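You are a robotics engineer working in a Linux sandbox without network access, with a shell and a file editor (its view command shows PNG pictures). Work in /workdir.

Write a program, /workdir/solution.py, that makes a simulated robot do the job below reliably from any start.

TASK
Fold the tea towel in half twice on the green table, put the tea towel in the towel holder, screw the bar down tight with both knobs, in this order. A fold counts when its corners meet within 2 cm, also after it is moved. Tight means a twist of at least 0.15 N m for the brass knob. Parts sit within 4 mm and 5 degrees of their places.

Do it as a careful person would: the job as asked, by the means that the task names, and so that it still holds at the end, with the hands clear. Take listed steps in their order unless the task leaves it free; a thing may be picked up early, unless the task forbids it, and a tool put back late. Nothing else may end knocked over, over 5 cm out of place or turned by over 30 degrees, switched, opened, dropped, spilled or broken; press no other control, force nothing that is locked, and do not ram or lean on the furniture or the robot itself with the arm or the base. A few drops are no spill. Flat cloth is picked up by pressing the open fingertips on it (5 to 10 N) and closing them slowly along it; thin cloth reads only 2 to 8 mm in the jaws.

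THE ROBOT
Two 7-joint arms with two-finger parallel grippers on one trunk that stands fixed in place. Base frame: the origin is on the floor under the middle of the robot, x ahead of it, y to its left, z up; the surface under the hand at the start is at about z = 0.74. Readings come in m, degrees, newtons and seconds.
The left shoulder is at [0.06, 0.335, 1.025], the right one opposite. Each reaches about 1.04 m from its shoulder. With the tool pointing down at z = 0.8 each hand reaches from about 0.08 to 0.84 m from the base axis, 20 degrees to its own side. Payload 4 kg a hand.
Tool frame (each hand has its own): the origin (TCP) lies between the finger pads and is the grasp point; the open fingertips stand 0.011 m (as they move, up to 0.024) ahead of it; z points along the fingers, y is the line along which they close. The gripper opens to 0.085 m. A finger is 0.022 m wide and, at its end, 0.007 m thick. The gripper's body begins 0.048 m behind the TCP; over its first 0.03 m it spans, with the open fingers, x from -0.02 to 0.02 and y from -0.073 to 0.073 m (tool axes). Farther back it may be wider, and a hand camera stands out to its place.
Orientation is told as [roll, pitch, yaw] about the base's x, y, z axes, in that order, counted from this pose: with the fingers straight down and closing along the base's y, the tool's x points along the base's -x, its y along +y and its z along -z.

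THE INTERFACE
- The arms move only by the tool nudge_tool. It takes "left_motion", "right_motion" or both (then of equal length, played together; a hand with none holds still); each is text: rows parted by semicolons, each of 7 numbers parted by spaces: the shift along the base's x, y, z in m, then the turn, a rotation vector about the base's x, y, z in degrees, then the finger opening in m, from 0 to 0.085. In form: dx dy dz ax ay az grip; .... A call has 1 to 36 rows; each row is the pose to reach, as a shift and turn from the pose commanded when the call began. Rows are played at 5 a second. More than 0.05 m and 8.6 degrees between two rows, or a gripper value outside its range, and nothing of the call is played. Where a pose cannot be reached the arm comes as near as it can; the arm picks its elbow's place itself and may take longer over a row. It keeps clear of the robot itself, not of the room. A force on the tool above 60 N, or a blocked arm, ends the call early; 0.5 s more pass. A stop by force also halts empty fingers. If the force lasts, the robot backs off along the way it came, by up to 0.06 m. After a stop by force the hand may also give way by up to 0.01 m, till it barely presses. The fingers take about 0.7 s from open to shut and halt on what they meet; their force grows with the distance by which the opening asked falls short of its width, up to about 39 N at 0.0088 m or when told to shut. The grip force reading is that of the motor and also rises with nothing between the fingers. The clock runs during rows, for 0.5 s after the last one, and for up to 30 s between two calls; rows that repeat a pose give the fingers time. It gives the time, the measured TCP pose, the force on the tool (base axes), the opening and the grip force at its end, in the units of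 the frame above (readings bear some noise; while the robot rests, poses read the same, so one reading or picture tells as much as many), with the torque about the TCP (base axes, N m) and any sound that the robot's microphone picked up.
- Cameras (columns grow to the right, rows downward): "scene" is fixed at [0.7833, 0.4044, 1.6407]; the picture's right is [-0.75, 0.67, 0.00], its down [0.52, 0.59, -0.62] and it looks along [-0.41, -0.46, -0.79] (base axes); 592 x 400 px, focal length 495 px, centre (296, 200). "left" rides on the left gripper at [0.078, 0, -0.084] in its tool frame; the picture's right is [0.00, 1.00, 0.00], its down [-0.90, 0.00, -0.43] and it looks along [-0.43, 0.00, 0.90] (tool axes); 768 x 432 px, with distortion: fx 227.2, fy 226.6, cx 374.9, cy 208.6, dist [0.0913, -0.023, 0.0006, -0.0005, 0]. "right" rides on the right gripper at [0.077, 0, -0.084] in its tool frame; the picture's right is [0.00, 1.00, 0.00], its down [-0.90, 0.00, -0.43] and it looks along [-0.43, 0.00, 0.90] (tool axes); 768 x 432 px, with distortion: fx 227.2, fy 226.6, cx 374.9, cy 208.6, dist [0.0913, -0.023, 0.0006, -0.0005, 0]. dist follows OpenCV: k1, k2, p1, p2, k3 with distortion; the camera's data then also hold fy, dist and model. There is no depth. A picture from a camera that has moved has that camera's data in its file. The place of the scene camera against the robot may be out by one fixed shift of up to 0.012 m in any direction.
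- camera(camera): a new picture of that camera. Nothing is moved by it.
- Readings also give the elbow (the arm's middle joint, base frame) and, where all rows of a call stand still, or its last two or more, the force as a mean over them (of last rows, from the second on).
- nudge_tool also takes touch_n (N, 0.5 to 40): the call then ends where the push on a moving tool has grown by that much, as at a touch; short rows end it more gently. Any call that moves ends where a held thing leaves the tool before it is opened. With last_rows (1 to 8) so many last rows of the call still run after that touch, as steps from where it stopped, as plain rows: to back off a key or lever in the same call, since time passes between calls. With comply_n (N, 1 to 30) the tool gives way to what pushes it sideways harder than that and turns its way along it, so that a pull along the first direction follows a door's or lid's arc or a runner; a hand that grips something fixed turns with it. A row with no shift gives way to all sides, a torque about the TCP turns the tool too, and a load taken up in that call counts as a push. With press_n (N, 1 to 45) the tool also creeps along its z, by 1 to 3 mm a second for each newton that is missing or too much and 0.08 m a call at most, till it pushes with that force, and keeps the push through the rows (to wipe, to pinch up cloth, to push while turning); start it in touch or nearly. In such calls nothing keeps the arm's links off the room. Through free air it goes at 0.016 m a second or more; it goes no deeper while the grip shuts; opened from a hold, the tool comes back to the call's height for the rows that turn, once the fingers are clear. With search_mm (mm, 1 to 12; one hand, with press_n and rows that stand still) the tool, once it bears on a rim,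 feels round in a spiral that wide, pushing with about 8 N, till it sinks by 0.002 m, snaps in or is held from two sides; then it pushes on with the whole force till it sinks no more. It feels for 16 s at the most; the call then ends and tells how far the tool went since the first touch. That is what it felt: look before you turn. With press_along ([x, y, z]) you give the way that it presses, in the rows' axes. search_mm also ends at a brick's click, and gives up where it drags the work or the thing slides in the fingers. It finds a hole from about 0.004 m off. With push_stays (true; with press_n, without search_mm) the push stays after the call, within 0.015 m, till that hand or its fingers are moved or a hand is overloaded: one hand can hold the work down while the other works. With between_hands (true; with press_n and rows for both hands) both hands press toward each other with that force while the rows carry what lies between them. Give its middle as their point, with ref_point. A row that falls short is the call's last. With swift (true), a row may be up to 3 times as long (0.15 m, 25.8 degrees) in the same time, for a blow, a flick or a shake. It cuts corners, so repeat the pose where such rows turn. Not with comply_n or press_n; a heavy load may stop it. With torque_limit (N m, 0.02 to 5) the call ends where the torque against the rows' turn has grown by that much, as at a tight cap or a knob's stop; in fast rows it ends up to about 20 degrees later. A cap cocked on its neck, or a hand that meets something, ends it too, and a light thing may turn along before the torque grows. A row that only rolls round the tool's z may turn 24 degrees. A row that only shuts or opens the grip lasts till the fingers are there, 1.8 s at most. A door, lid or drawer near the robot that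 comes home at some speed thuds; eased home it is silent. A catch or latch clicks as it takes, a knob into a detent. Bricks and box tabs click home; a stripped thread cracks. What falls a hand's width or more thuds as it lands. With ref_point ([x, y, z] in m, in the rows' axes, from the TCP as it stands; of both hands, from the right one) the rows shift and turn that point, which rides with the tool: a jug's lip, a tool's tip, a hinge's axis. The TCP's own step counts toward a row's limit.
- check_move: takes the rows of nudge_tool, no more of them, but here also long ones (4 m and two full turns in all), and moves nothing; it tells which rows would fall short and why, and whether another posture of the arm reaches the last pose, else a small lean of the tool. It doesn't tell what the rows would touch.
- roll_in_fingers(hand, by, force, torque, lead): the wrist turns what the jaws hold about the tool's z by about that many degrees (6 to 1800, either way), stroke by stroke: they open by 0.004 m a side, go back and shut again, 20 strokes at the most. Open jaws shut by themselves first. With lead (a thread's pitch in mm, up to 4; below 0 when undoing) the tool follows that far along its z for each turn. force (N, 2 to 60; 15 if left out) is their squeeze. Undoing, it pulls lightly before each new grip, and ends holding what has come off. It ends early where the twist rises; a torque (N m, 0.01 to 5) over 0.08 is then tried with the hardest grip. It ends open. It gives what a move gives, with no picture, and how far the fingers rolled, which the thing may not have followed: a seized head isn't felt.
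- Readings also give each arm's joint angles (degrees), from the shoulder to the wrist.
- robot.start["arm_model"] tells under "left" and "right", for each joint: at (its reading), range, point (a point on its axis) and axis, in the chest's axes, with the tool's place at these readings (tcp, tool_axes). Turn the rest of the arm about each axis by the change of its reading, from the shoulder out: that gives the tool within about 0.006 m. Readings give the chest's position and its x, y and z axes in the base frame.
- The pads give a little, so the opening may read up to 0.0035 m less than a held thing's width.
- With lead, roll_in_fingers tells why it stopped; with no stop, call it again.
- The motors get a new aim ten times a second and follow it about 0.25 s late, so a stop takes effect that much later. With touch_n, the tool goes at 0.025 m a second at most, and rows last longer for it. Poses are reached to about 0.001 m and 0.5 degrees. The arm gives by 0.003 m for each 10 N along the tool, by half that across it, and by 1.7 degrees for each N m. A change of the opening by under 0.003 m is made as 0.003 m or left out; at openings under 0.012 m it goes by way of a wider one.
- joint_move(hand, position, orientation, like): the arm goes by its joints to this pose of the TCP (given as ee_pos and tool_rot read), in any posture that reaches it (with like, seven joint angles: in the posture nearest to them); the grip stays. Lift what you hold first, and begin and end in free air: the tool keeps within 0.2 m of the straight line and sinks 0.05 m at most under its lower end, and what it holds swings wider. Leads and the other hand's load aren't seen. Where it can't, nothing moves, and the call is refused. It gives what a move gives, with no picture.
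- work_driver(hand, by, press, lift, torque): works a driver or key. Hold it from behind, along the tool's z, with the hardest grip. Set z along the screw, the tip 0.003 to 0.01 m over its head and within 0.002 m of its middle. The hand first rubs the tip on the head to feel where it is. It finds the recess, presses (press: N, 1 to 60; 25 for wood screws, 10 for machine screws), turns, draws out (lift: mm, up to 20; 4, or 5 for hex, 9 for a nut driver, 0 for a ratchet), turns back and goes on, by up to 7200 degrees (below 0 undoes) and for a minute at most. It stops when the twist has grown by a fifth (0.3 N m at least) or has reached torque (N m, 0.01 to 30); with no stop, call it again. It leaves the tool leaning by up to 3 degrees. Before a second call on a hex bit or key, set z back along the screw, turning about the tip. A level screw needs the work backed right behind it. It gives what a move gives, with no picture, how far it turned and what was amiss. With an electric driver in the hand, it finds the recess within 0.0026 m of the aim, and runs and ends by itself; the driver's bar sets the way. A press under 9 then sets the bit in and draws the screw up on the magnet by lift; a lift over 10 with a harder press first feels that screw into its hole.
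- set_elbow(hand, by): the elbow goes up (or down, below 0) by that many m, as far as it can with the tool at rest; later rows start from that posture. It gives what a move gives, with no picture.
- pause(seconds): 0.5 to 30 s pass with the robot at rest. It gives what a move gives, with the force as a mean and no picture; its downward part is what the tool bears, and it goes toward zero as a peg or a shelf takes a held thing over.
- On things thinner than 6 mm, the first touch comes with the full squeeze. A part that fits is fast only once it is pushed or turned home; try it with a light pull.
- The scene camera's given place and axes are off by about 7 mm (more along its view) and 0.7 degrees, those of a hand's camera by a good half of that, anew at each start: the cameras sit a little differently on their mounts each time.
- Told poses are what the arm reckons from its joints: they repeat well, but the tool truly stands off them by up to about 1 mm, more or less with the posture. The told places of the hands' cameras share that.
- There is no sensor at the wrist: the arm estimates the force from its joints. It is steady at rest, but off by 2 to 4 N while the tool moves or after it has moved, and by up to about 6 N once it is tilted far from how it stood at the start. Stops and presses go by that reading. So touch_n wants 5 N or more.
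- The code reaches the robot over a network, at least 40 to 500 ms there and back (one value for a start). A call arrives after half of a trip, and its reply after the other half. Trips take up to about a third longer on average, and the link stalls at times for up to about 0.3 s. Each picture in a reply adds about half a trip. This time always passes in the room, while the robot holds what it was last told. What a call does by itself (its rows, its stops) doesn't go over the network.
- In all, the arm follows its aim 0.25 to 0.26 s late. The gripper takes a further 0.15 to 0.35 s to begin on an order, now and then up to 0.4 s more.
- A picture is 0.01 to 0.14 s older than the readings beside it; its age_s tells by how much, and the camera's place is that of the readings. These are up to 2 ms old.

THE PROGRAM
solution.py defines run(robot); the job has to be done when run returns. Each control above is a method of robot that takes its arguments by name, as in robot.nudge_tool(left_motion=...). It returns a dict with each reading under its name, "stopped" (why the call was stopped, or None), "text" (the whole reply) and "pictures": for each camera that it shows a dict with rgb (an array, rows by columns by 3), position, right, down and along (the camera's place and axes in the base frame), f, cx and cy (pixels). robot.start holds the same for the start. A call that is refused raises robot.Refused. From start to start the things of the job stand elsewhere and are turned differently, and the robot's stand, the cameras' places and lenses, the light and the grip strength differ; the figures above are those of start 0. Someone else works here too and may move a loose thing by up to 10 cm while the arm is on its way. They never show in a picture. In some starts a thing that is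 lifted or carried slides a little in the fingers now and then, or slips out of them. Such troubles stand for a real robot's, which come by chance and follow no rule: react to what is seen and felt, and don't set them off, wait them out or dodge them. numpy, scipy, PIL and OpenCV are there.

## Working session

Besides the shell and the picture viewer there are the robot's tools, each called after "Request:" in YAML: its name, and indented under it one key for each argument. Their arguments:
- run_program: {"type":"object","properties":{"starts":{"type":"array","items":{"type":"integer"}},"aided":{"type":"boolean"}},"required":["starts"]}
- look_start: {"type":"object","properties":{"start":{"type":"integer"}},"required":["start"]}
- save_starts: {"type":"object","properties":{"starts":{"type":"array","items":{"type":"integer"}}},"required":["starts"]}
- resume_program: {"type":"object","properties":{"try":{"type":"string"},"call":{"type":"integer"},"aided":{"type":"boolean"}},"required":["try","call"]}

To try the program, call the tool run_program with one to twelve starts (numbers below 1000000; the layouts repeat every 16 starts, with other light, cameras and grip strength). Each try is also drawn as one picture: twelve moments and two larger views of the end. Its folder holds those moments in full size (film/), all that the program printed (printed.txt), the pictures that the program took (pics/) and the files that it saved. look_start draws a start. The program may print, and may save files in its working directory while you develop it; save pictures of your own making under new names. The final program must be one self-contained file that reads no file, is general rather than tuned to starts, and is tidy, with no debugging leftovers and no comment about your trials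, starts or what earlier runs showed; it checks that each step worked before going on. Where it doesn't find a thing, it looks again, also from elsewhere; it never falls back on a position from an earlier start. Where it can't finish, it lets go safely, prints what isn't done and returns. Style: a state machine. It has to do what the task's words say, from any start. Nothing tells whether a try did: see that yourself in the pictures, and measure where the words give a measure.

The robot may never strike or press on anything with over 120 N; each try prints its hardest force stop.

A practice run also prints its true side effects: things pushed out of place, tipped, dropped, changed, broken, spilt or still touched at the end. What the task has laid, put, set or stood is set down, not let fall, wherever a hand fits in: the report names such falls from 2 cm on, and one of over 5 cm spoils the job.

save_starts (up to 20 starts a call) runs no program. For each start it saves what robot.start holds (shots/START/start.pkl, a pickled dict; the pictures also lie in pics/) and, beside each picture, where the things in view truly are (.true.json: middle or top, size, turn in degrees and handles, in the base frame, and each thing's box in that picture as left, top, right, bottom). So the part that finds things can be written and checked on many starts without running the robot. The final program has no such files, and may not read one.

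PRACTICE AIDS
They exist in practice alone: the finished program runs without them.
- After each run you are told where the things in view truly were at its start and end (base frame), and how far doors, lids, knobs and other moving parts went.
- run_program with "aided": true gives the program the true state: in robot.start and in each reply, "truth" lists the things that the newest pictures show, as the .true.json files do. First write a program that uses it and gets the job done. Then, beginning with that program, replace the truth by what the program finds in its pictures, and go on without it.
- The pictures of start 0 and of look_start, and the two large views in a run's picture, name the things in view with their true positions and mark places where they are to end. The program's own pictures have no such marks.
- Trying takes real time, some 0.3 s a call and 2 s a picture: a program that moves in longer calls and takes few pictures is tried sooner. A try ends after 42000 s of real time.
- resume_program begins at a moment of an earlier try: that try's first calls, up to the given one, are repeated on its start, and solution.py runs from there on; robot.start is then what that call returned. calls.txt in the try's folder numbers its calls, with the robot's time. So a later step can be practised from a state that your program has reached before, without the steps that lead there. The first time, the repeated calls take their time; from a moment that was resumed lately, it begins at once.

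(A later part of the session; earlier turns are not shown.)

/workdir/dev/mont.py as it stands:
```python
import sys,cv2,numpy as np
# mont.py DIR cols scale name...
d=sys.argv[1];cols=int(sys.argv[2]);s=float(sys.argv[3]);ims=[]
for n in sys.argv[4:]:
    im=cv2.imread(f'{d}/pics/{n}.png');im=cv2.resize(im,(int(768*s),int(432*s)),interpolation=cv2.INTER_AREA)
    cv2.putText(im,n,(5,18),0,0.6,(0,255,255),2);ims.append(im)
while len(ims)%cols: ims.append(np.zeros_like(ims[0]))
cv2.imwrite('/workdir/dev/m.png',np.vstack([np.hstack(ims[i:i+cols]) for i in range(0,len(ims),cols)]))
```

```bash
cd /workdir; cat src/f_job.py
```

```text
# ---------------------------------------------------------------- the job

ONE_LAYER = Pinch(thickness=0.002, force=8, most_lean=2.5, spare=0.008, least_gap=0.0012)
TWO_LAYERS = Pinch(thickness=0.0028, force=8, most_lean=7, spare=0.008, least_gap=0.0012)
FOUR_LAYERS = Pinch(thickness=0.005, force=10, most_lean=16, spare=0.012, least_gap=0.0012)
FIRST_DEPTH, FIRST_INSET, FIRST_SHIFT, FIRST_OVER = 0.039, 0.036, 0.002, 0.004
SECOND_DEPTH = {LEFT: 0.05, RIGHT: 0.046}
SECOND_INSET = {LEFT: 0.028, RIGHT: 0.022}
SECOND_OVER = 0.01
STOW_DEPTH, STOW_SHARE, STOW_YAW, STOW_EDGE = 0.03, 0.3, -7.0, 0.067
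NEAT, FAIR, MEETING = 0.012, 0.016, 0.02        # between corners
GRASP_HEIGHT = 0.027        # of the TCP over what a bar or knob stands on
BAR_TOP = TABLE + END_WALL + BAR_HEIGHT
TIGHT = 0.25                # N m
WORK_CENTRE, WORK_HALF = np.array([0.6, -0.08, TABLE + 0.001]), (0.32, 0.48)
STEPS = ('fold the towel once', 'fold the towel twice', 'put the towel in the holder', 'lay the bar on',
         'tighten the first knob', 'tighten the second knob')


class Job:
    """The state machine. Each state looks, acts, checks, and returns the state that comes next."""
    MOST_STATES, MOST_TROUBLES = 80, 20

    def __init__(self, robot):
        self.arms = Arms(robot)
        self.first_views = {hand: [self.arms.view(hand, robot.start['pictures'][hand])] for hand in HANDS}
        self.steps_done, self.flaws = 0, []
        self.flat = None            # the towel as it lay at first
        self.patches = {}           # the pattern at its corners
        self.towel = None           # the towel as last seen
        self.holder = None
        self.knobs_on = []          # the ends of the holder that bear a knob
        self.park = None            # how to put away what the right hand carries

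    def run(self):
        after_trouble = {self.clear_way: self.check_towel, self.fold_once: self.check_towel,
                         self.fold_twice: self.check_towel, self.stow: self.check_towel,
                         self.tighten_knob: self.take_knob_off}
        state, troubles = self.survey, 0
        for _ in range(self.MOST_STATES):
            try:
                state = state()
            except Exception as trouble:    # whatever went wrong, the hands let go and the job looks again
                print(f'{state.__name__}: {trouble}')
                self.let_go()
                state, troubles = after_trouble.get(state, state), troubles + 1
            if not state or troubles == self.MOST_TROUBLES:
                break
        self.let_go()
        self.withdraw()
        undone = [*STEPS[self.steps_done:], *self.flaws]
        print('Not done: ' + '; '.join(undone) if undone else 'The job is done.')

    # ------------------------------------------------------------ states with the towel

    def survey(self):
        """Find the flat towel, calibrate the cameras on its checks and learn the pattern at its corners."""
        arms, views, self.first_views = self.arms, self.first_views, {hand: [] for hand in HANDS}

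        def keep(new_views):
            for hand, view in zip(HANDS, new_views):
                views[hand].append(view)
            return Towel(Outline(new_views, WORK_CENTRE, WORK_HALF))

        arms.travel({hand: eye_pose(np.array([0.63, 0.04 + 0.13 * SIDE[hand], 0]), 0.19) for hand in HANDS})
        for hand in HANDS:
            views[hand] += arms.look(hand)
        towel = arms.seek('the towel', keep, self.overview())
        arms.travel({hand: eye_pose(towel.near[hand] + 0.03 * towel.forward + 0.03 * SIDE[hand] * towel.left, 0.11,
                                    SIDE[hand] * towel.left) for hand in HANDS})
        for hand in HANDS:
            views[hand] += arms.look(hand)
            if not calibrate(views[hand]) and not calibrate(views[hand][1:]):
                raise Trouble(f'the views of the {hand} camera do not agree')
        views = views[LEFT][-3:] + views[RIGHT][-3:]
        self.flat = self.towel = towel = Towel(Outline(views, WORK_CENTRE, WORK_HALF))
        self.patches = {(end, hand): stripes(views, corners[hand], sign * towel.forward, -SIDE[hand] * towel.left,
                                             0.002, 0.002 + PATCH)
                        for end, corners, sign in (('near', towel.near, 1), ('far', towel.far, -1)) for hand in HANDS}
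        return self.clear_way

    def check_towel(self):
        """See by its size how often the towel is folded, and whether its corners meet."""
        sizes = np.array([(1, 1), (0.5, 1), (0.5, 0.5)]) * (self.flat.length, self.flat.width)

        def find(views):
            towel = Towel(Outline(views, WORK_CENTRE, WORK_HALF))
            misfits = np.abs(sizes - (towel.length, towel.width)).max(axis=1)
            if misfits.min() > 0.05:
                raise Trouble('the towel lies in disorder')
            return towel, misfits.argmin()

        self.towel, self.steps_done = self.arms.seek('the towel', find, self.overview())
        if self.steps_done == 1:
            for side in HANDS:
                self.neaten(side, self.patches['near', side], FAIR)
        if self.steps_done == 2:
            self.neaten(LEFT, self.patches['far', RIGHT], FAIR)
        return self.clear_way

    def clear_way(self):
        """Park a bar or a knob that lies on the towel or where the fingers and the cloth have to go."""
        towel, folds = self.towel, self.steps_done
        holder = self.find_holder() if folds == 2 else None

        def in_the_way(point):
            return towel.clearance(point) < (0.002, 0.025, 0.028)[folds] + KNOB_WIDTH / 2

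        def in_the_lane(point):
            along, left = holder.local(point)
            return abs(along) < HOLDER_LENGTH / 2 and 0 < left < holder.local(towel.centre)[1]

        knobs = find_knobs(towel.outline.views, WORK_CENTRE, WORK_HALF, holder=holder)
        for knob in knobs:
            if in_the_way(knob) or (holder and in_the_lane(knob)):
                self.find_holder()
                self.take_knob(knob, [other for other in knobs if other is not knob])
                self.park()
                return self.check_towel
        plan = towel.outline.plan
        if any(in_the_way(point) for point in plan.place(np.argwhere(plan.foreign() & (plan.blue > -0.3))[::9])):
            ends, holes_up = self.find_bar()
            if (any(map(in_the_way, np.linspace(*ends, 30)))
                    and self.find_holder().local(ends.mean(axis=0))[1] > HOLDER_WIDTH / 2 + 0.05):
                self.take_bar(ends, holes_up)
                self.park()
                return self.check_towel
        return (self.fold_once, self.fold_twice, self.stow)[folds]

    def fold_once(self):
        """Carry the near edge onto the far one."""
        arms, towel, depth = self.arms, self.towel, FIRST_DEPTH
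        forward = towel.forward
        outward = {hand: SIDE[hand] * towel.left for hand in HANDS}
        rots = {hand: facing(outward[hand]) for hand in HANDS}
        arms.travel({hand: tip_pose(level(towel.near[hand] + 0.015 * forward - FIRST_INSET * outward[hand], TABLE + 0.05),
                                    rots[hand], gap=depth + ONE_LAYER.spare) for hand in HANDS})
        edges = {}
        for hand in HANDS:
            outline = Outline(arms.look(hand), level(towel.near[hand], TABLE + 0.001), (0.12, 0.12))
            corner = outline.corner(-forward, outward[hand])
            if distance(corner, towel.near[hand]) > 0.012:
                raise Trouble('the towel has moved')
            edges[hand] = corner - FIRST_INSET * outward[hand]
        ONE_LAYER.take(arms, edges, dict.fromkeys(HANDS, depth), forward, rots)

        # The lift draws the towel toward the robot and away from the loose parts.
        height = towel.length / 2 - depth + 0.02
        rise = [-0.063 * t * t * forward + 0.03 * min(1, 1.5 * t) * towel.left + height * t * UP for t in shares(12)]
        rises = {hand: [level(arms.tip(hand), TABLE) + shift for shift in rise] for hand in HANDS}
        below = self.lift_edge(rises, forward, outward, rots, towel.length / 2)
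        ends = {hand: level(below[hand] - (depth - FIRST_OVER) * forward - FIRST_INSET * outward[hand]
                            + FIRST_SHIFT * towel.left, TABLE + 0.008) for hand in HANDS}
        arms.play({hand: lay_path(arms.tip(hand), ends[hand], forward, rots[hand], 17, 16) for hand in HANDS})
        arms.play({hand: slip_off_path(arms.tip(hand), forward, rots[hand], 17, 0.024, 0.04, 0.004) for hand in HANDS})
        return self.check_towel

    def fold_twice(self):
        """Carry the right edge onto the left one; the left hand takes its far end."""
        arms, towel = self.arms, self.towel
        toward = towel.left
        outward = {LEFT: towel.forward, RIGHT: -towel.forward}
        rots = dict.fromkeys(HANDS, facing(towel.forward))
        corners = {LEFT: towel.far[RIGHT], RIGHT: towel.near[RIGHT]}
        hover = {hand: tip_pose(level(corners[hand] - SECOND_INSET[hand] * outward[hand] - 0.04 * towel.forward
                                      + 0.015 * toward, TABLE + 0.06), rots[hand], gap=WIDE) for hand in HANDS}
        arms.travel({LEFT: shifted(hover[LEFT], 0.2 * toward + 0.04 * UP), RIGHT: hover[RIGHT]})
        arms.move(hover)
        edges = {}
        for hand in HANDS:
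            outline = Outline(arms.look(hand), level(corners[hand], TABLE + 0.002), (0.12, 0.12))
            corner = outline.corner(outward[hand], -toward)
            if distance(corner, corners[hand]) > 0.015:
                raise Trouble('the towel has moved')
            edges[hand] = outline.edge(corner - SECOND_INSET[hand] * outward[hand], -toward)[0]
        TWO_LAYERS.take(arms, edges, SECOND_DEPTH, toward, rots)

        pins = {hand: arms.tip(hand) for hand in HANDS}
        rises = {hand: [level(pins[hand], TABLE) - 0.045 * t * toward
                        + (towel.width / 2 - SECOND_DEPTH[hand] + 0.012) * t * UP for t in shares(9)] for hand in HANDS}
        arms.play({hand: [tip_pose(tip, rots[hand]) for tip in rises[hand][:3]] for hand in HANDS})
        if self.left_behind(LEFT, toward) > 0.018:
            lay_back(arms, pins, toward, rots)
            raise Trouble('the lower layer did not come along')
        below = self.lift_edge({hand: rises[hand][3:] for hand in HANDS}, toward, outward, rots, towel.width / 2)
        ends = {hand: level(below[hand] - (SECOND_DEPTH[hand] - SECOND_OVER) * toward
                            - SECOND_INSET[hand] * outward[hand], TABLE + 0.011) for hand in HANDS}
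        # The hands keep their distance, so that the edge is neither stretched nor slack.
        span = (arms.tip(LEFT) - arms.tip(RIGHT)) @ towel.forward
        ends[RIGHT] += ((ends[LEFT] - ends[RIGHT]) @ towel.forward - span) * towel.forward
        arms.play({hand: lay_path(arms.tip(hand), ends[hand], toward, rots[hand], 22, 12) for hand in HANDS})
        arms.play({hand: brush_off_path(arms.tip(hand), toward, rots[hand], 22) for hand in HANDS})
        return self.check_towel

    def stow(self):
        """Take the folded towel at its crease and draw it over the holder's side wall into the tray."""
        arms, towel, holder = self.arms, self.towel, self.holder
        crease = towel.near[RIGHT] + STOW_SHARE * (towel.far[RIGHT] - towel.near[RIGHT])
        in_tray = holder.local(crease)[1] < TRAY_WIDTH / 2
        base, rot = TABLE + TRAY_FLOOR * in_tray, facing(towel.forward)
        arms.travel({LEFT: eye_pose(level(crease) + 0.06 * AHEAD + 0.38 * LEFTWARD, 0.24),
                     RIGHT: tip_pose(level(crease - 0.04 * towel.forward, base + 0.065), rot, gap=WIDE)})
        outline = Outline(arms.look(RIGHT), level(crease, base + 0.003), (0.12, 0.12), in_tray)
        edge = outline.edge(crease, -towel.left, -0.025, 0.025)[0]
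        if distance(edge, crease) > 0.02:
            raise Trouble('the towel has moved')
        FOUR_LAYERS.take(arms, {RIGHT: edge}, {RIGHT: STOW_DEPTH}, towel.left, {RIGHT: rot}, base)

        start = arms.tip(RIGHT)
        along = holder.local(start)[0] - holder.local(towel.centre)[0]
        left, yaw = holder.local(start)[1] - 0.05 * (not in_tray), STOW_YAW

        def carry(left, height, tilt):
            forward = turn(UP, yaw) @ holder.forward
            return tip_pose(holder.at(along, left, TABLE + height), facing(forward), -left_of(forward), tilt)

        def trailing_edge(height):
            """Where the edge that trails behind the fingers lies on the holder's axes, and how far askew."""
            def find(views):
                outline = Outline(views, level(expected, TABLE + height), (0.2, 0.12))
                forward = outline.forward()
                return Part(*[outline.corner(end * forward, left_of(forward)) for end in (-1, 1)])

            expected = holder.at(0, holder.local(arms.tip(RIGHT))[1] + towel.width - STOW_DEPTH)
            found = arms.seek('the edge of the towel', find,
                              {LEFT: eye_pose(expected + 0.05 * AHEAD + 0.07 * LEFTWARD, 0.24)})
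            return holder.local(found.centre), heading(found.forward) - heading(holder.forward)

        lifted = holder.at(along, left, start[2] + 0.055)
        arms.follow({RIGHT: [tip_pose(start + (lifted - start) * t, rot, -towel.left, 16 + 14 * t) for t in shares(8)]})
        arms.move({RIGHT: carry(min(left, TRAY_WIDTH / 2), 0.06, 30)}, step=0.015)
        middle, askew = trailing_edge(0.012)
        yaw = np.clip(yaw - askew, -22, 10)
        along += np.clip(-middle[0] - 0.002 * askew, -0.02, 0.02)
        now = holder.local(arms.tip(RIGHT))[1]
        farthest = STOW_DEPTH - TRAY_WIDTH / 2 - 0.015
        left = min(now, max(farthest + 0.025, now + STOW_EDGE + 0.005 - middle[1]) + 0.03)
        arms.move({RIGHT: carry(max(left, min(0.035, now)), 0.055, 30)}, step=0.012)
        arms.move({RIGHT: carry(left, 0.035, 25)}, step=0.01)
        middle, askew = trailing_edge(0.018)
        yaw = np.clip(yaw - askew, -22, 10)
        left += min(0, STOW_EDGE - middle[1] - 0.001 * max(0, askew))
        arms.play({RIGHT: [carry(max(farthest, left), 0.026, 25)]}, step=0.008)
        forward = turn(UP, yaw) @ holder.forward
        arms.play({RIGHT: slip_off_path(arms.tip(RIGHT), -left_of(forward), facing(forward), 25, 0.02, 0.006, 0.008)})
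        return self.check_stowed

    def check_stowed(self):
        """See that the towel lies inside the holder's walls, and stroke back what the move has shifted."""
        arms, holder = self.arms, self.find_holder()

        def find(views):
            return Towel(Outline(views, holder.at(z=TABLE + TRAY_FLOOR + 0.002), (0.22, 0.24), in_tray=True))

        self.towel = arms.seek('the towel', find, {RIGHT: eye_pose(holder.at(0.07), 0.19, holder.forward)})
        if max(holder.outside(corner, TRAY_LENGTH, TRAY_WIDTH) for corner in self.towel.corners) > 0.01:
            return self.stow
        self.steps_done = 3
        if self.neaten(LEFT, self.patches['far', RIGHT], NEAT) > MEETING:
< truncated lines 262-451 >
...e * (abs(rise) > 0.8)}

    @staticmethod
    def watch_pose(middle):
        """From here the left camera sees both ends of a bar whose middle the right hand is over."""
        return middle + 0.18 * LEFTWARD + 0.11 * UP, lean(facing(-LEFTWARD), LEFTWARD, 30), WIDE

    def find_loose_knobs(self):
        """Of the knobs that are not on a stud, the one nearest to the place for tipping, and any other."""
        def find(views):
            eye = views[0].place
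            fitted = [self.holder.at(end * STUD_SPAN / 2, 0, BAR_TOP + KNOB_HEIGHT / 2) for end in self.knobs_on]
            fitted = [eye + (knob - eye) * (eye[2] - TABLE - KNOB_HEIGHT / 2) / (eye[2] - knob[2]) for knob in fitted]
            knobs = [knob for knob in find_knobs(views[:1], WORK_CENTRE, WORK_HALF, holder=self.holder)
                     if all(distance(knob, other) > 0.015 for other in fitted)]
            knobs.sort(key=lambda knob: distance(knob, self.tipping_place()))
            return (knobs[0], knobs[1:]) if knobs else None

        self.make_room()
        # The later places look down the outside of each wall, which may hide a knob that has rolled there.
        for ahead, left in (0.18, -0.01), (0.08, 0.15), (-0.12, 0.14), (0.0, -0.14):
            with suppress(Trouble):
                return self.arms.seek('a knob', find, {RIGHT: eye_pose(self.holder.at(ahead, left), 0.22, -LEFTWARD)})
        raise Trouble('no loose knob can be found')

    # ------------------------------------------------------------ steps with the towel

    def lift_edge(self, rises, toward, outward, rots, span):
        """Lift a pinched edge and bring it over the table again; returns the corners that it is to meet."""
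        arms = self.arms
        try:
            arms.follow({hand: [tip_pose(tip, rots[hand]) for tip in rise + [rise[-1] + 0.07 * t * toward for t in shares(4)]]
                         for hand, rise in rises.items()})
            if not all(arms.holds(hand) for hand in HANDS):
                raise Trouble('the cloth slipped from the fingers')
            return {hand: Outline(arms.look(hand), level(arms.tip(hand) + 0.85 * span * toward + 0.02 * outward[hand],
                                                         TABLE + 0.001), (0.14, 0.14)).corner(toward, outward[hand])
                    for hand in HANDS}
        except Trouble:
            arms.play({hand: [tip_pose(level(arms.tip(hand), TABLE + 0.006) - 0.9 * (arms.tip(hand)[2] - TABLE) * toward,
                                       rots[hand])] for hand in HANDS}, step=0.02)
            raise

    def left_behind(self, hand, toward):
        """How far the cloth reaches out on the table from the fingertips that have lifted its edge."""
        tip = self.arms.tip(hand)
        points = Outline(self.arms.look(hand), level(tip, TABLE + 0.001), (0.14, 0.14)).points - tip
        return -np.sort(points[points @ self.towel.forward > -0.01] @ toward)[10]

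    def neaten(self, side, patch, limit):
        """Stroke the top layer until its far corner on one side lies on the outer one; returns how far off it is."""
        arms, towel = self.arms, self.towel
        forward, outward, corner = towel.forward, SIDE[side] * towel.left, towel.far[side]
        in_tray, rot = self.steps_done > 2, facing(forward)
        hand = LEFT if corner[1] > 0.1 else RIGHT
        if hand == RIGHT:
            self.make_room()

        def measure(views):
            outline = Outline(views, corner - 0.04 * (forward + outward) + 0.002 * UP, (0.13, 0.13), in_tray)
            outer = outline.corner(forward, outward)
            return outer, top_corner(views, patch, outer + 0.003 * UP, -forward, -outward)

        def look():
            return arms.seek('the corners', measure, {hand: eye_pose(corner - 0.012 * (forward + outward), 0.12, forward)})

        def stroke(start, shifts):
            pose = tip_pose(level(start, corner[2] + 0.004), rot)
            arms.travel({hand: shifted(pose, 0.03 * UP)})
            arms.move({hand: pose}, step=0.012)
            arms.press([hand], 3, rows=5)
            shifts += [shifts[-1] + z * UP for z in (0.005, 0.015, 0.035)]
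            arms.play({hand: [shifted(arms.pose(hand), shift) for shift in shifts]})

        outer, top = look()
        for _ in range(3):
            apart = distance(top, outer)
            if apart < limit:
                break
            way = level(outer - top) * min(0.04, apart - 0.004) / apart
            stroke(top - 0.035 * forward - 0.03 * outward, [way * t for t in shares(8)])
            outer, top = look()
        # A corner that stands up does not show from above, so it gets a pat in any case.
        stroke(top - 0.012 * (forward + outward), [0 * UP])
        apart = distance(*look())
        print(f'After step {self.steps_done} the {side} corners are {1000 * apart:.0f} mm apart.')
        return apart

    # ------------------------------------------------------------ steps with the bar and the knobs

    def grasp(self, pose, park):
        """Go down around a thing, shut on it and lift it."""
        arms = self.arms
        if arms.lower({RIGHT: pose}) and arms.pos(RIGHT)[2] > pose[0][2] + 0.004:
            raise Trouble('the fingers met something on the way down')
        arms.jaws(RIGHT, 0.03, 0.021, 0.014, 0, 0)
        if not BAR_HEIGHT - 0.004 < arms.gap(RIGHT) < KNOB_WIDTH + 0.004:
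            arms.jaws(RIGHT, *[pose[2]] * 3)
            raise Trouble('the fingers did not close on the part')
        self.park = park
        arms.rise([RIGHT])

    def check_grip(self):
        if not self.arms.holds(RIGHT):
            raise Trouble('the part slipped from the fingers')

    def release(self):
        self.park = None
        self.arms.jaws(RIGHT, 0.034, 0.036, 0.036)
        self.arms.rise([RIGHT], TABLE + 0.115)

    def set_down(self, point, rot):
        arms = self.arms
        arms.rise([RIGHT])
        arms.travel({RIGHT: (level(point, TABLE + GRASP_HEIGHT + 0.025), rot, 0.0)})
        arms.lower({RIGHT: (level(point, TABLE + GRASP_HEIGHT - 0.004), rot, 0.0)})
        self.release()

    def take_bar(self, ends, holes_up):
        """Take the bar at its middle; returns how differently the left camera places it."""
        arms, bar, again = self.arms, Part(*ends), ends
        rot = lean(facing(bar.forward), bar.forward, np.degrees(np.arcsin((ends[0, 2] - ends[1, 2]) / STUD_SPAN)))
        aside = np.clip(0.022 - self.room_beside(ends), 0, 0.004) * bar.left
        pose = bar.centre + aside - (GRASP_HEIGHT - BAR_HEIGHT + 0.003 * (not holes_up)) * rot[:, 2], rot, 0.036
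        arms.travel({RIGHT: shifted(pose, 0.03 * UP)})
        if holes_up:
            arms.travel({LEFT: self.watch_pose(bar.centre)})
            again = holes_near(arms.look(LEFT)[0], ends)
            if again is None or max(map(distance, again, ends)) > 0.008:
                raise Trouble('the bar has moved')
        self.grasp(pose, self.park_bar)
        return again.mean(axis=0) - bar.centre

    def park_bar(self):
        self.make_room()
        self.set_down(self.holder.at(0, HOLDER_WIDTH / 2 + 0.04), facing(self.holder.forward))

    def draw_out(self, ends):
        """Draw the bar away from the holder's wall with the fingertips on its top."""
        arms, bar = self.arms, Part(*ends)
        self.feel_top(bar.centre, facing(bar.forward), 0.02)
        arms.press([RIGHT], 6, rows=5)
        arms.play({RIGHT: [shifted(arms.pose(RIGHT), 0.025 * self.holder.left)]}, step=0.004)
        arms.rise([RIGHT])

    def lay_bar_flat(self):
        """Put the held bar on the free table; if it is on its side, tip it past its edge so that it lies down."""
        arms, left = self.arms, self.holder.left
        spot, rot = self.holder.at(0.03, HOLDER_WIDTH / 2 + 0.11), facing(self.holder.forward)
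        self.make_room()
        if arms.gap(RIGHT) > BAR_WIDTH - 0.003:
            return self.set_down(spot, rot)
        arms.travel({RIGHT: tip_pose(spot + 0.04 * UP, rot)})
        arms.move({RIGHT: tip_pose(spot + 0.03 * UP, rot, -left, 48)})
        arms.lower({RIGHT: tip_pose(spot + 0.004 * UP, rot, -left, 48)}, force=5)
        self.park = None
        pose = arms.pose(RIGHT)
        upper = pose[1][:, 1] * np.sign(pose[1][2, 1])
        opened = shifted(pose, 0.014 * upper + 0.002 * UP, 0.044)
        arms.play({RIGHT: [shifted(pose, 0.007 * upper + 0.001 * UP, 0.03), opened, opened, opened]})
        arms.move({RIGHT: shifted(opened, -0.045 * left)})
        arms.move({RIGHT: tip_pose(spot - 0.045 * left + 0.09 * UP, rot, gap=0.044)})

    def take_knob(self, knob, others):
        """Take a knob across its width, with its top toward the camera if it lies; returns its tilt."""
        arms, holder = self.arms, self.holder

        def level_under(point):
            if holder.outside(point, TRAY_LENGTH, TRAY_WIDTH) > 0:
                return TABLE
            return BAR_TOP if abs(holder.local(point)[1]) < BAR_WIDTH / 2 else TABLE + TRAY_FLOOR + 0.005

        def find(views):
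            found = find_knobs(views[:1], knob, (0.13, 0.13), base, holder)
            return min(found, key=lambda other: distance(other, knob), default=None)

        def room(direction, off_centre=0.0):
            """How free the two fingers are, with a liking for a centred grip and the plain way round."""
            def fingers(out):
                return [knob + side * out * left_of(direction) + (along + off_centre) * direction
                        for side in (-1, 1) for along in (-0.011, 0.011)]

            gaps = [distance(finger, other) - KNOB_WIDTH / 2 for finger in fingers(0.025) for other in others]
            if base < BAR_TOP:
                for finger in fingers(0.02) + fingers(0.028) + fingers(0.036):
                    gaps += [holder.outside(finger, BAR_LENGTH, BAR_WIDTH) - 0.001, abs(holder.outside(finger, STUD_SPAN)) - 0.007]
            return min([*gaps, 0.004 - abs(off_centre) / 10 if off_centre else 0.016]) - 0.00002 * abs(heading(direction))

        base = level_under(knob)
        knob = arms.seek('the knob', find, {RIGHT: pose_over(RIGHT, knob, base - TABLE + 0.115)})
        arms.travel({RIGHT: pose_over(RIGHT, knob, base - TABLE + 0.1)})
        tilt, toward = knob_lie(arms.look(RIGHT)[0], knob, holder)
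        bearing = heading(knob - SHOULDER[RIGHT])
        direction = turn(UP, bearing + np.clip(wrapped(heading(toward) - bearing), -160, 160)) @ AHEAD
        off_centre, cramped = 0.0, tilt % 180 and room(direction) < 0.001
        if tilt % 180 == 0 or cramped:
            grips = [(turn(UP, angle) @ AHEAD, off) for angle in range(-90, 76, 15) for off in (0, -0.005, 0.005, -0.008, 0.008)]
            direction, off_centre = max(grips, key=lambda grip: room(*grip))
        pose = level(knob + off_centre * direction, base + GRASP_HEIGHT), facing(direction), 0.04
        slant, back = lean_needed(RIGHT, pose), overreach(RIGHT, pose)[1]
        if slant > 1.3:
            pose = pose[0], lean(facing(-back), back, slant + 4), 0.04
        arms.travel({RIGHT: shifted(pose, 0.024 * UP)})
        again = find(arms.look(RIGHT))
        if base == TABLE and (again is None or distance(again, knob) > 0.005):
            raise Trouble('the knob has moved')
        self.grasp(pose, lambda: self.park_knob(pose[1]))
        if slant > 1.3 or off_centre or cramped:
            raise Trouble('the knob could not be taken squarely where it was')
        return tilt

    def tipping_place(self):
        return self.holder.at(0.12, HOLDER_WIDTH / 2 + 0.08)

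    def tip_knob_over(self):
        """Let the held knob down on the free table with its far side turned up, so that it settles a quarter turn on."""
        arms, spot, rot = self.arms, self.tipping_place(), facing(AHEAD)
        arms.travel({RIGHT: tip_pose(spot + 0.04 * UP, rot)})
        arms.move({RIGHT: tip_pose(spot + 0.03 * UP, rot, -AHEAD, 66)})
        arms.lower({RIGHT: tip_pose(spot + 0.006 * UP, rot, -AHEAD, 66)}, force=6)
        self.park = None
        arms.jaws(RIGHT, 0.03, 0.04, 0.04, 0.04)
        arms.move({RIGHT: tip_pose(spot + 0.05 * UP, rot, -AHEAD, 66, 0.04)}, step=0.02)
        arms.move({RIGHT: tip_pose(spot + 0.09 * UP, rot, gap=0.04)})

    def park_knob(self, rot):
        """Put the knob on a free place beyond the holder's far end, with the hand turned as it took it."""
        arms = self.arms
        places = [self.holder.at(HOLDER_LENGTH / 2 + 0.06, left) for left in (0.0, 0.07, -0.06)]
        self.make_room()
        arms.travel({RIGHT: drawn_in(RIGHT, eye_pose(places[0], 0.17, unit(level(rot[:, 0]))))})
        taken = find_knobs(arms.look(RIGHT), places[0], (0.1, 0.15), holder=self.holder)
        self.set_down(max(places, key=lambda place: min([distance(place, knob) for knob in taken] + [0.06])), rot)

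    def hold_down(self, end):
        """Press on an end wall of the holder with the left hand, and keep pressing."""
        arms = self.arms
        spot = self.holder.at(end * STUD_SPAN / 2, HOLDER_WIDTH / 2 - 0.025, TABLE + END_WALL)
        upright = tip_pose(spot, facing(self.holder.forward))
        pose = tip_pose(spot, upright[1], overreach(LEFT, upright)[1], max(20, lean_needed(LEFT, upright) + 6))
        arms.travel({LEFT: shifted(pose, 0.015 * UP)})
        if not arms.lower({LEFT: shifted(pose, -0.004 * UP)}, force=6):
            raise Trouble('the left hand missed the holder')
        arms.press([LEFT], 12, press_along=[0, 0, -1], push_stays=True)

    def feel_top(self, point, rot, above):
        """The height at which the shut fingers, coming down from this far above a point, touch something."""
        arms = self.arms
        arms.rise([RIGHT])
        arms.jaws(RIGHT, 0, 0, 0)
        arms.travel({RIGHT: tip_pose(point + above * UP, rot)})
        arms.lower({RIGHT: tip_pose(point - 0.005 * UP, rot)}, force=6)
        return arms.tip(RIGHT)[2]

    # ------------------------------------------------------------ ending

    def let_go(self):
        """Set down whatever the hands hold, open them and lift them clear."""
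        arms = self.arms
        arms.rest()
        for hand in HANDS:
            try:
                if hand == RIGHT and self.park and arms.holds(hand):
                    self.park()
                if arms.holds(hand):
                    arms.lower({hand: shifted(arms.pose(hand), UP * (TABLE + 0.004 - arms.tip(hand)[2]))})
                    arms.jaws(hand, *[arms.gap(hand) + 0.014] * 4)
                arms.rise([hand], TABLE + 0.12)
            except (Trouble, arms.robot.Refused) as trouble:
                print(f'letting go: {trouble}')
        self.park = None

    def withdraw(self):
        try:
            self.arms.travel({LEFT: self.aside(), RIGHT: eye_pose(np.array([0.56, -0.24, 0]), 0.22)})
        except (Trouble, self.arms.robot.Refused) as trouble:
            print(f'withdrawing: {trouble}')


def run(robot):
    Job(robot).run()
```

```bash
cd /workdir; sed -n 255,460p src/f_job.py
```

```text
            return Towel(Outline(views, holder.at(z=TABLE + TRAY_FLOOR + 0.002), (0.22, 0.24), in_tray=True))

        self.towel = arms.seek('the towel', find, {RIGHT: eye_pose(holder.at(0.07), 0.19, holder.forward)})
        if max(holder.outside(corner, TRAY_LENGTH, TRAY_WIDTH) for corner in self.towel.corners) > 0.01:
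            return self.stow
        self.steps_done = 3
        if self.neaten(LEFT, self.patches['far', RIGHT], NEAT) > MEETING:
            self.flaws.append('keep the corners of the towel together')
        return self.lay_bar

    # ------------------------------------------------------------ states with the bar and the knobs

    def lay_bar(self):
        """Put the bar over both studs."""
        arms = self.arms
        holder = self.find_holder()
        ends, holes_up = self.find_bar()
        if self.room_beside(ends) < 0.017:
            self.draw_out(ends)
            return self.lay_bar
        bias = self.take_bar(ends, holes_up)
        if not holes_up or arms.gap(RIGHT) < BAR_WIDTH - 0.003:
            self.lay_bar_flat()
            return self.lay_bar
        top, seat = TABLE + STUD_TOP + GRASP_HEIGHT, TABLE + END_WALL + GRASP_HEIGHT
        arms.travel({RIGHT: (holder.at(z=top + 0.018), facing(holder.forward), 0.0)})
        held = self.bar_in_hand(bias)
        # The hand goes where the bar, as it sits in the fingers, is level over the studs.
        rot = turn(holder.left, held['rise']) @ facing(holder.forward)
        top, seat = top + max(0, held['drop']), seat + max(0, held['drop'])
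        arms.move({RIGHT: (holder.at(-held['slide'], 0, top + 0.006), rot, 0.0)})
        arms.lower({RIGHT: (level(arms.pos(RIGHT), seat - 0.008), rot, 0.0)})
        for _ in range(2):
            if arms.pos(RIGHT)[2] > seat + 0.004:
                arms.press([RIGHT], 8, search_mm=5)
                arms.lower({RIGHT: (level(arms.pos(RIGHT), seat - 0.008), arms.rot(RIGHT), 0.0)}, force=10)
        if not arms.holds(RIGHT) or arms.pos(RIGHT)[2] > seat + 0.008:
            raise Trouble('the bar did not go over the studs')
        self.release()
        if self.feel_top(holder.at(z=BAR_TOP), facing(holder.forward), 0.02) > BAR_TOP + 0.003:
            raise Trouble('the bar does not lie on the holder')
        self.steps_done = 4
        return self.set_knob

    def set_knob(self):
        """Set a knob on the next free stud."""
        arms, end = self.arms, 1 if self.knobs_on else -1
        if not self.bar_is_on(self.find_holder()) and not self.knobs_on:
            self.steps_done = 3
            return self.lay_bar
        if self.take_knob(*self.find_loose_knobs()):
            self.tip_knob_over()
            return self.set_knob
        arms.travel({RIGHT: eye_pose(self.holder.at(end * STUD_SPAN / 2), 0.115, -LEFTWARD)})
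        self.check_grip()
        self.hold_down(-end)
        stud = self.find_end(end, self.holder)
        top = TABLE + STUD_TOP + GRASP_HEIGHT
        above = level(stud, top + 0.006), facing(-LEFTWARD), 0.0
        arms.follow({RIGHT: [shifted(above, 0.012 * UP), above, above]}, step=0.03)
        self.check_grip()
        arms.lower({RIGHT: shifted(above, -0.02 * UP)}, force=5)
        if arms.pos(RIGHT)[2] > top - 0.003:
            arms.press([RIGHT], 8, search_mm=6)
        self.check_grip()
        if distance(arms.pos(RIGHT), stud) > 0.007 or not 0.002 < top - arms.pos(RIGHT)[2] < 0.011:
            raise Trouble('the knob did not go onto the stud')
        self.park = None
        self.knobs_on.append(end)
        return self.tighten_knob

    def tighten_knob(self):
        """Screw the held knob down while the left hand keeps the holder from turning."""
        arms = self.arms
        for _ in range(4):
            told = arms.screw(RIGHT, 1, force=15, torque=TIGHT)
            tight = 'twist at the wrist rose' in told
            if tight or 'nothing' in told:
                break
        seated = level(arms.pos(RIGHT), BAR_TOP + KNOB_HEIGHT)
        self.release()
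        if not tight or self.feel_top(seated, arms.rot(RIGHT), 0.015) > seated[2] + 0.003:
            raise Trouble('the knob is not down tight')
        self.steps_done = 4 + len(self.knobs_on)
        return self.set_knob if len(self.knobs_on) < 2 else None

    def take_knob_off(self):
        """Undo the knob that did not go down tight, so that it can be set anew."""
        arms, end, rot = self.arms, self.knobs_on[-1], facing(AHEAD)
        seated = self.holder.at(end * STUD_SPAN / 2, 0, BAR_TOP + KNOB_HEIGHT)
        self.make_room()
        top = self.feel_top(seated, rot, 0.03)
        if top < seated[2] - 0.003:
            self.knobs_on.pop()
            return self.set_knob
        pose = level(seated, top - KNOB_HEIGHT + GRASP_HEIGHT), rot, 0.04
        arms.move({RIGHT: shifted(pose, 0.03 * UP)})
        self.hold_down(-end)
        arms.lower({RIGHT: pose})
        for _ in range(5):
            arms.screw(RIGHT, -1, force=30)
            if arms.gap(RIGHT) < KNOB_WIDTH + 0.002:
                break
        else:
            raise Trouble('the knob does not come off')
        arms.jaws(RIGHT, 0, 0)
        self.knobs_on.pop()
        self.park = lambda: self.park_knob(rot)
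        self.let_go()
        return self.set_knob

    # ------------------------------------------------------------ looking

    @staticmethod
    def overview():
        """Poses from which the two cameras together see the whole work area."""
        return {LEFT: eye_pose(np.array([0.58, 0.26, 0]), 0.21, LEFTWARD),
                RIGHT: eye_pose(np.array([0.58, -0.14, 0]), 0.21, -LEFTWARD)}

    @staticmethod
    def aside():
        """Where the left hand waits while the right one works."""
        return eye_pose(np.array([0.56, 0.24, 0]), 0.2)

    def make_room(self):
        if self.arms.pos(LEFT)[1] < 0.2:
            self.arms.travel({LEFT: self.aside()})

    def find_holder(self):
        self.make_room()
        rough = self.arms.seek('the holder', lambda views: find_holder(views, WORK_CENTRE, WORK_HALF),
                               {RIGHT: eye_pose(np.array([0.53, -0.32, 0]), 0.22, -LEFTWARD)})
        holder = Part(*[self.find_end(end, rough) for end in (-1, 1)])
        if abs(holder.span - STUD_SPAN) > 0.005:
            raise Trouble('the studs do not show where they should')
        self.holder = holder
        return holder

    def find_end(self, end, holder):
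        """The stud at one end of the holder, or the knob on it, seen from straight above."""
        def find(views):
            if end in self.knobs_on:
                return next(iter(find_knobs(views[:1], near, (0.045, 0.045), BAR_TOP)), None)
            return find_stud(views[0], near, BAR_TOP if self.steps_done > 3 else TABLE + END_WALL)

        near = holder.at(end * STUD_SPAN / 2)
        for _ in range(3):
            near = self.arms.seek('a stud', find, {RIGHT: eye_pose(near, 0.115, -LEFTWARD)})
            if distance(near, self.arms.pos(RIGHT) - CAMERA[0] * LEFTWARD) < 0.009:
                break
        return near

    def find_bar(self):
        """The two holes in the top of the bar; if none show there, the like places on its top, and False."""
        def by_shape(views):
            return find_bar_by_shape(views[:1], WORK_CENTRE, WORK_HALF)

        arms, pose = self.arms, eye_pose(np.array([0.57, -0.22, 0]), 0.19, -LEFTWARD)
        self.make_room()
        try:
            ends = np.array(arms.seek('the bar', lambda views: find_bar(views, WORK_CENTRE, WORK_HALF), {RIGHT: pose}))
        except Trouble:
            rough = arms.seek('the bar', by_shape, {RIGHT: pose})
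            bar = arms.seek('the bar', by_shape, {RIGHT: eye_pose(rough.centre, 0.2, -LEFTWARD)})
            top = self.feel_top(bar.at(z=TABLE + BAR_HEIGHT), facing(bar.forward), 0.06)
            return np.array([bar.at(end * STUD_SPAN / 2, 0, top) for end in (-1, 1)]), False
        if ends[:, 2].max() < TABLE + BAR_HEIGHT + 0.007:
            ends[:, 2] = TABLE + BAR_HEIGHT
        return ends, True

    def room_beside(self, ends):
        """The room for a finger between the bar and the holder's left wall."""
        left = self.holder.local(ends.mean(axis=0))[1] - HOLDER_WIDTH / 2
        return left - BAR_WIDTH / 2 if left > 0 and ends[:, 2].mean() < TABLE + 0.03 else np.inf

    def bar_is_on(self, holder):
        """Whether the bar lies along the line from stud to stud."""
        def find(views):
            plan = Map(views, holder.at(z=BAR_TOP), (STUD_SPAN / 2 - 0.03, 0.006), holder.forward)
            return plan.whites().mean() < 0.03 and (plan.red > 0.2).mean() > 0.8 if plan.seen.mean() > 0.9 else None

        return self.arms.seek('the bar', find, {RIGHT: eye_pose(holder.centre, 0.17, -LEFTWARD)})

    def bar_in_hand(self, bias):
        """How far the held bar has slid along itself, sunk, and risen at its far end."""
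        arms = self.arms
        forward, middle = arms.rot(RIGHT)[:, 0], arms.pos(RIGHT) - (GRASP_HEIGHT - BAR_HEIGHT) * UP

        def find(views):
            eye, spots = views[0].place, holes_near(views[0], middle + np.outer((-0.5, 0.5), STUD_SPAN * forward))
            return None if spots is None else [eye + ray * ((middle - eye) @ left_of(forward)) / (ray @ left_of(forward))
                                               for ray in spots - bias - eye]

        near, far = arms.seek('the holes of the bar', find, {LEFT: self.watch_pose(middle)})
        slide, drop = ((near + far) / 2 - middle) @ forward, middle[2] - (near[2] + far[2]) / 2
        rise = np.degrees(np.arcsin((far[2] - near[2]) / np.linalg.norm(far - near)))
        return {'slide': slide * (abs(slide) > 0.0012), 'drop': drop * (abs(drop) > 0.003), 'rise': rise * (abs(rise) > 0.8)}

    @staticmethod
    def watch_pose(middle):
        """From here the left camera sees both ends of a bar whose middle the right hand is over."""
        return middle + 0.18 * LEFTWARD + 0.11 * UP, lean(facing(-LEFTWARD), LEFTWARD, 30), WIDE

    def find_loose_knobs(self):
        """Of the knobs that are not on a stud, the one nearest to the place for tipping, and any other."""
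        def find(views):
```

```bash
cd /workdir; cat src/a_head.py src/d_arms.py
```

```text
"""Fold the tea towel twice, put it in the holder and screw the bar down with both knobs."""
from contextlib import suppress
from itertools import combinations

import cv2
import numpy as np
from scipy import ndimage
from scipy.optimize import least_squares
from scipy.spatial import cKDTree
from scipy.spatial.transform import Rotation
from scipy.stats import theilslopes

LEFT, RIGHT = 'left', 'right'
HANDS = (LEFT, RIGHT)
SIDE = {LEFT: 1, RIGHT: -1}
AHEAD, LEFTWARD, UP = np.eye(3)
TOOL_DOWN = np.diag([-1.0, 1.0, -1.0])
WIDE = 0.085                # full opening of the jaws
TIP = 0.024                 # the shut fingertips stand this far ahead of the TCP
CAMERA = np.array([0.078, 0, -0.084])       # in the tool's frame
SHOULDER = {hand: np.array([0.06, 0.335 * SIDE[hand], 1.025]) for hand in HANDS}
ARM, HAND = 0.725, 0.31     # from the shoulder to the wrist short of full stretch, and from there to the TCP
TABLE = 0.74

# The make of the parts, in m; heights count from the table.
HOLDER_LENGTH, HOLDER_WIDTH = 0.298, 0.218
TRAY_LENGTH, TRAY_WIDTH = 0.270, 0.206
TRAY_FLOOR, END_WALL, STUD_TOP = 0.008, 0.038, 0.065
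STUD_SPAN = 0.284
BAR_LENGTH, BAR_WIDTH, BAR_HEIGHT = 0.306, 0.022, 0.016
KNOB_WIDTH, KNOB_HEIGHT = 0.024, 0.018
KNOB_RIMS = (0.0088, 0.0), (0.0118, 0.005), (0.0118, 0.0165), (0.0103, 0.018)     # radius and height
KNOB_TILTS = 0, 60, 90      # it stands, leans on its neck or lies on its side
THREAD_LEAD_MM = 1.0


class Trouble(Exception):
    """A step did not go as meant; the job looks again and goes on from what it sees."""


# ---------------------------------------------------------------- geometry

def unit(vector):
    return np.asarray(vector, float) / np.linalg.norm(vector)


def level(point, z=0.0):
    """The point with its height replaced."""
    return np.array([point[0], point[1], z], float)


def distance(a, b):
    """Distance seen from above."""
    return float(np.hypot(a[0] - b[0], a[1] - b[1]))


def left_of(direction):
    return np.cross(UP, direction)


def heading(direction):
    return float(np.degrees(np.arctan2(direction[1], direction[0])))


def wrapped(degrees):
    return (degrees + 180) % 360 - 180


def turn(axis, degrees):
    return Rotation.from_rotvec(unit(axis) * degrees, degrees=True).as_matrix()


def facing(direction):
    """Fingers down, closing across this direction, with the camera on that side."""
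    return turn(UP, 180 + heading(direction)) @ TOOL_DOWN


def lean(rot, toward, degrees):
    """The orientation with the wrist leaning toward a level direction."""
    return turn(left_of(toward), degrees) @ rot


def reach(gap):
    """How far the fingertips stand ahead of the TCP at this opening."""
    return 0.0571 * np.sqrt(1 - ((gap / 2 - 0.0049) / 0.0571) ** 2) - 0.0329


def shares(count):
    """Equal steps from just after 0 up to 1."""
    return np.arange(1, count + 1) / count


def disc(radius):
    size = 2 * int(round(radius)) + 1
    return cv2.getStructuringElement(cv2.MORPH_ELLIPSE, (size, size))


def morph(mask, operation, radius):
    return cv2.morphologyEx(mask.astype(np.uint8), operation, disc(radius)) > 0


# ---------------------------------------------------------------- the arms
# A pose is (place of the TCP, orientation, opening); a path is a list of poses.

def tip_pose(tip, rot, toward=AHEAD, tilt=0.0, gap=0.0):
    """The pose that has the shut fingertips at a point and the wrist leaning one way."""
    rot = lean(rot, toward, tilt)
    return tip - TIP * rot[:, 2], rot, gap


def eye_pose(point, height, direction=AHEAD):
    """The pose that has the camera straight over a point and the TCP at a height over the table."""
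    return level(point - CAMERA[0] * direction, TABLE + height), facing(direction), WIDE


def shifted(pose, shift, gap=None):
    return pose[0] + shift, pose[1], pose[2] if gap is None else gap


def overreach(hand, pose):
    """How far the wrist would be beyond its easy reach, and the level direction back to the shoulder."""
    arm = pose[0] - HAND * pose[1][:, 2] - SHOULDER[hand]
    return max(0.0, np.hypot(*arm[:2]) - np.sqrt(ARM ** 2 - arm[2] ** 2)), -unit(level(arm))


def drawn_in(hand, pose):
    """The pose, shifted toward the shoulder until it is in easy reach."""
    beyond, back = overreach(hand, pose)
    return shifted(pose, beyond * back)


def lean_needed(hand, pose):
    """The lean toward the shoulder, in degrees, that brings the pose into easy reach."""
    return float(np.degrees(np.arcsin(min(0.6, overreach(hand, pose)[0] / HAND))))


def pose_over(hand, point, height):
    """Like `eye_pose`, but for a far point the hand leans so that the camera still gets over it."""
    upright = eye_pose(point, height)
    beyond, back = overreach(hand, upright)
    if not beyond:
        return upright
    rot = lean(facing(-back), back, np.degrees(np.arcsin(min(0.6, beyond / (HAND + CAMERA[2])))))
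    return drawn_in(hand, (upright[0] + (upright[1] - rot) @ CAMERA, rot, WIDE))


def turn_between(first, second):
    return Rotation.from_matrix(second @ first.T).as_rotvec(degrees=True)


class Arms:
    """Moves the hands and takes pictures with them."""
    CLEAR_HEIGHT = TABLE + 0.11

    def __init__(self, robot):
        self.robot, self.state = robot, robot.start
        self.asked = {hand: min(WIDE, self.gap(hand)) for hand in HANDS}
        self.lenses = {hand: Lens() for hand in HANDS}

    def pos(self, hand):
        return np.array(self.state[hand + '_ee_pos'], float)

    def rot(self, hand):
        return Rotation.from_euler('xyz', self.state[hand + '_tool_rot'], degrees=True).as_matrix() @ TOOL_DOWN

    def gap(self, hand):
        return float(self.state[hand + '_finger_gap'])

    def tip(self, hand):
        return self.pos(hand) + TIP * self.rot(hand)[:, 2]

    def pose(self, hand):
        return self.pos(hand), self.rot(hand), self.asked[hand]

    def holds(self, hand):
        return self.asked[hand] == 0 and self.gap(hand) > 0.0012

    def play(self, paths, step=0.045, angle=8.0, **options):
        """Play paths together, in rows no longer than the step and angle; returns why they were stopped, if so."""
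        rows = {hand: [self.pose(hand)] for hand in paths}
        for index in range(max(map(len, paths.values()))):
            legs = {hand: (rows[hand][-1], path[min(index, len(path) - 1)]) for hand, path in paths.items()}
            count = max(max(np.linalg.norm(b[0] - a[0]) / step, np.linalg.norm(turn_between(a[1], b[1])) / angle, 1)
                        for a, b in legs.values())
            for hand, (a, b) in legs.items():
                rows[hand] += [(a[0] + t * (b[0] - a[0]),
                                Rotation.from_rotvec(t * turn_between(a[1], b[1]), degrees=True).as_matrix() @ a[1],
                                a[2] + t * (b[2] - a[2])) for t in shares(int(np.ceil(count)))]
        for first in range(1, max(map(len, rows.values())), 36):
            motions = {hand + '_motion': self.as_text(hand, rows[hand][first:first + 36]) for hand in paths}
            self.state = self.robot.nudge_tool(**motions, **options)
            self.asked.update({hand: rows[hand][first:first + 36][-1][2] for hand in paths})
            if self.state['stopped']:
                return self.state['stopped']
        return None

    def as_text(self, hand, rows):
        pos, rot = self.pos(hand), self.rot(hand)
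        return '; '.join(' '.join(f'{value:.5f}' for value in (*(p - pos), *turn_between(rot, r), np.clip(g, 0, WIDE)))
                         for p, r, g in rows)

    def follow(self, paths, **options):
        """Play paths that must reach their ends."""
        stopped = self.play(paths, **options)
        if stopped:
            raise Trouble(stopped)
        for hand, path in paths.items():
            if np.linalg.norm(self.pos(hand) - path[-1][0]) > 0.012:
                raise Trouble(f'the {hand} hand fell short of its aim')

    def move(self, poses, **options):
        self.follow({hand: [pose] for hand, pose in poses.items()}, **options)

    def rise(self, hands, height=CLEAR_HEIGHT):
        """Lift these hands straight up; one that was pressing gets only part of the way at first."""
        for go in (self.play, self.follow):
            low = {hand: [drawn_in(hand, shifted(self.pose(hand), UP * (height - self.pos(hand)[2])))]
                   for hand in hands if self.pos(hand)[2] < height - 0.006}
            stopped = low and go(low, step=0.03)
            if stopped:
                raise Trouble(stopped)

    def roll(self, hand, direction):
        """Roll a hand about its fingers to face a direction, by way of the joints so that the elbow stays up."""
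        pos, now = self.pos(hand), self.rot(hand)
        by = wrapped(heading(direction) - heading(now[:, 0]))
        if abs(by) > 30 or abs(self.state[hand + '_joint angles'][6]) > 160:
            bearing = heading(pos - SHOULDER[hand])
            posture = [-SIDE[hand] * bearing, 35, 0, 80, 0, 65, -SIDE[hand] * wrapped(heading(direction) - bearing)]
            angles = Rotation.from_matrix(turn(now[:, 2], -by) @ now @ TOOL_DOWN).as_euler('xyz', degrees=True)
            self.state = self.robot.joint_move(hand=hand, position=pos.tolist(), orientation=angles.tolist(), like=posture)
            if self.state['stopped']:
                raise Trouble(self.state['stopped'])

    def travel(self, poses):
        """Go to these poses over the top of everything on the table; a hand that holds a thing keeps it."""
        self.rise([hand for hand, pose in poses.items() if distance(self.pos(hand), pose[0]) > 0.04])
        sideways = self.pos(LEFT)[1] - self.pos(RIGHT)[1]
        if len(poses) == 2 and distance(self.pos(LEFT), self.pos(RIGHT)) < 0.22 and sideways < 0.18:
            self.move({hand: shifted(self.pose(hand), SIDE[hand] * (0.2 - sideways) / 2 * LEFTWARD) for hand in HANDS})
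        paths = {}
        for hand, pose in poses.items():
            self.roll(hand, pose[1][:, 0])
            pose = shifted(pose, 0, 0.0) if self.holds(hand) else pose
            above = min(self.CLEAR_HEIGHT, self.pos(hand)[2]) - pose[0][2]
            paths[hand] = [drawn_in(hand, shifted(pose, UP * above)), pose] if above > 0.005 else [pose]
        self.follow(paths)

    def lower(self, poses, force=7):
        """Go gently to these poses; returns whether a hand met something on the way."""
        stopped = self.play({hand: [pose] for hand, pose in poses.items()}, step=0.005, touch_n=force)
        if stopped and 'left the tool' in stopped:
            raise Trouble(stopped)
        return bool(stopped)

    def press(self, hands, force, rows=7, **options):
        return self.play({hand: [self.pose(hand)] * rows for hand in hands}, press_n=force, **options)

    def jaws(self, hand, *gaps):
        return self.play({hand: [shifted(self.pose(hand), 0, gap) for gap in gaps]})

    def screw(self, hand, way, **options):
        """Turn what is between the jaws on (way 1) or off (-1) by up to five turns; returns what is told."""
        self.state = self.robot.roll_in_fingers(hand=hand, by=1800 * way, lead=THREAD_LEAD_MM * way, **options)
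        self.asked[hand] = self.gap(hand)
        return self.state['text']

    def view(self, hand, picture):
        hulls = [hull for h in HANDS for hull in hand_hulls(self.pos(h), self.rot(h), self.gap(h))]
        return View(picture, self.lenses[hand], hulls)

    def rest(self):
        self.state = self.robot.pause(seconds=0.5)

    def look(self, *hands):
        """Pictures from these hands, once the arms have come to rest."""
        self.rest()
        return [self.view(hand, self.robot.camera(camera=hand)['pictures'][hand]) for hand in hands]

    def seek(self, what, find, poses):
        """Look from these poses, then from around them, until `find` makes something of the views."""
        views, why = [], f'{what} cannot be found'
        for shift in (0, 0, 0), (-0.08, 0, 0.02), (0, 0.06, 0.04), (0.05, -0.05, 0.03), (0, 0, 0.07):
            try:
                self.travel({hand: drawn_in(hand, shifted(pose, np.array(shift))) for hand, pose in poses.items()})
                views = self.look(*poses) + views
                found = find(views)
                if found is not None:
                    return found
            except Trouble as trouble:
                why = str(trouble)
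        raise Trouble(why)
```

```bash
cd /workdir; cat runs/054_start219/printed.txt | head -60; python3 dev/mont.py runs/054_start219 2 1 405_right 410_right; ls dev
```

```text
After step 1 the left corners are 1 mm apart.
After step 1 the right corners are 2 mm apart.
After step 2 the left corners are 9 mm apart.
After step 3 the left corners are 9 mm apart.
lay_bar: stopped in row 3 (right hand): the held thing left the tool; the commanded pose is now the measured one
lay_bar: the bar has moved
set_knob: stopped (right hand): the held thing left the tool; the commanded pose is now the measured one
set_knob: the fingers met something on the way down
set_knob: the fingers met something on the way down
set_knob: the fingers met something on the way down
set_knob: the fingers met something on the way down
set_knob: the fingers met something on the way down
set_knob: the fingers met something on the way down
set_knob: the fingers met something on the way down
set_knob: the fingers met something on the way down
set_knob: the fingers met something on the way down
set_knob: the fingers met something on the way down
set_knob: the fingers met something on the way down
set_knob: the fingers met something on the way down
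set_knob: the fingers met something on the way down
set_knob: the fingers met something on the way down
set_knob: the fingers met something on the way down
set_knob: the fingers met something on the way down
set_knob: the fingers met something on the way down
Not done: tighten the second knob
base.py
bh.sh
build.sh
buildr.sh
c1.py
c2.py
c3.py
c4.py
cases.py
cn.py
crop.py
cs.sh
e1.py
e10.py
e11.py
e12.py
e13.py
e2.py
e3.py
e4.py
e5.py
e6.py
e7.py
e8.py
e9.py
ed.py
f2.py
gp.py
h1.py
h2.py
h3.py
h4.py
h5.py
h6.py
h7.py
h8.py
h9.py
hv.sh
ik.py
judge.py
kev.py
kset.py
lensv.py
lg.py
lk.py
m.png
m1.png
mkcases.py
mktex.py
mock.py
mock2.py
mont.py
nth.sh
off.py
p1.py
p2.py
p3.py
p4.py
p5.py
ph.py
pr.sh
pv.py
r1.py
r2.py
rep.py
rh.py
rs.py
see0.py
sq.py
sq2.py
st.py
t1.py
t2.py
t3.py
t4.py
t5.py
t6.py
tc.py
tev.py
tex.npy
tset.pkl
tset.py
v.sh
wrap.py
x0.py
x1.py
x2.py
x3.py
```

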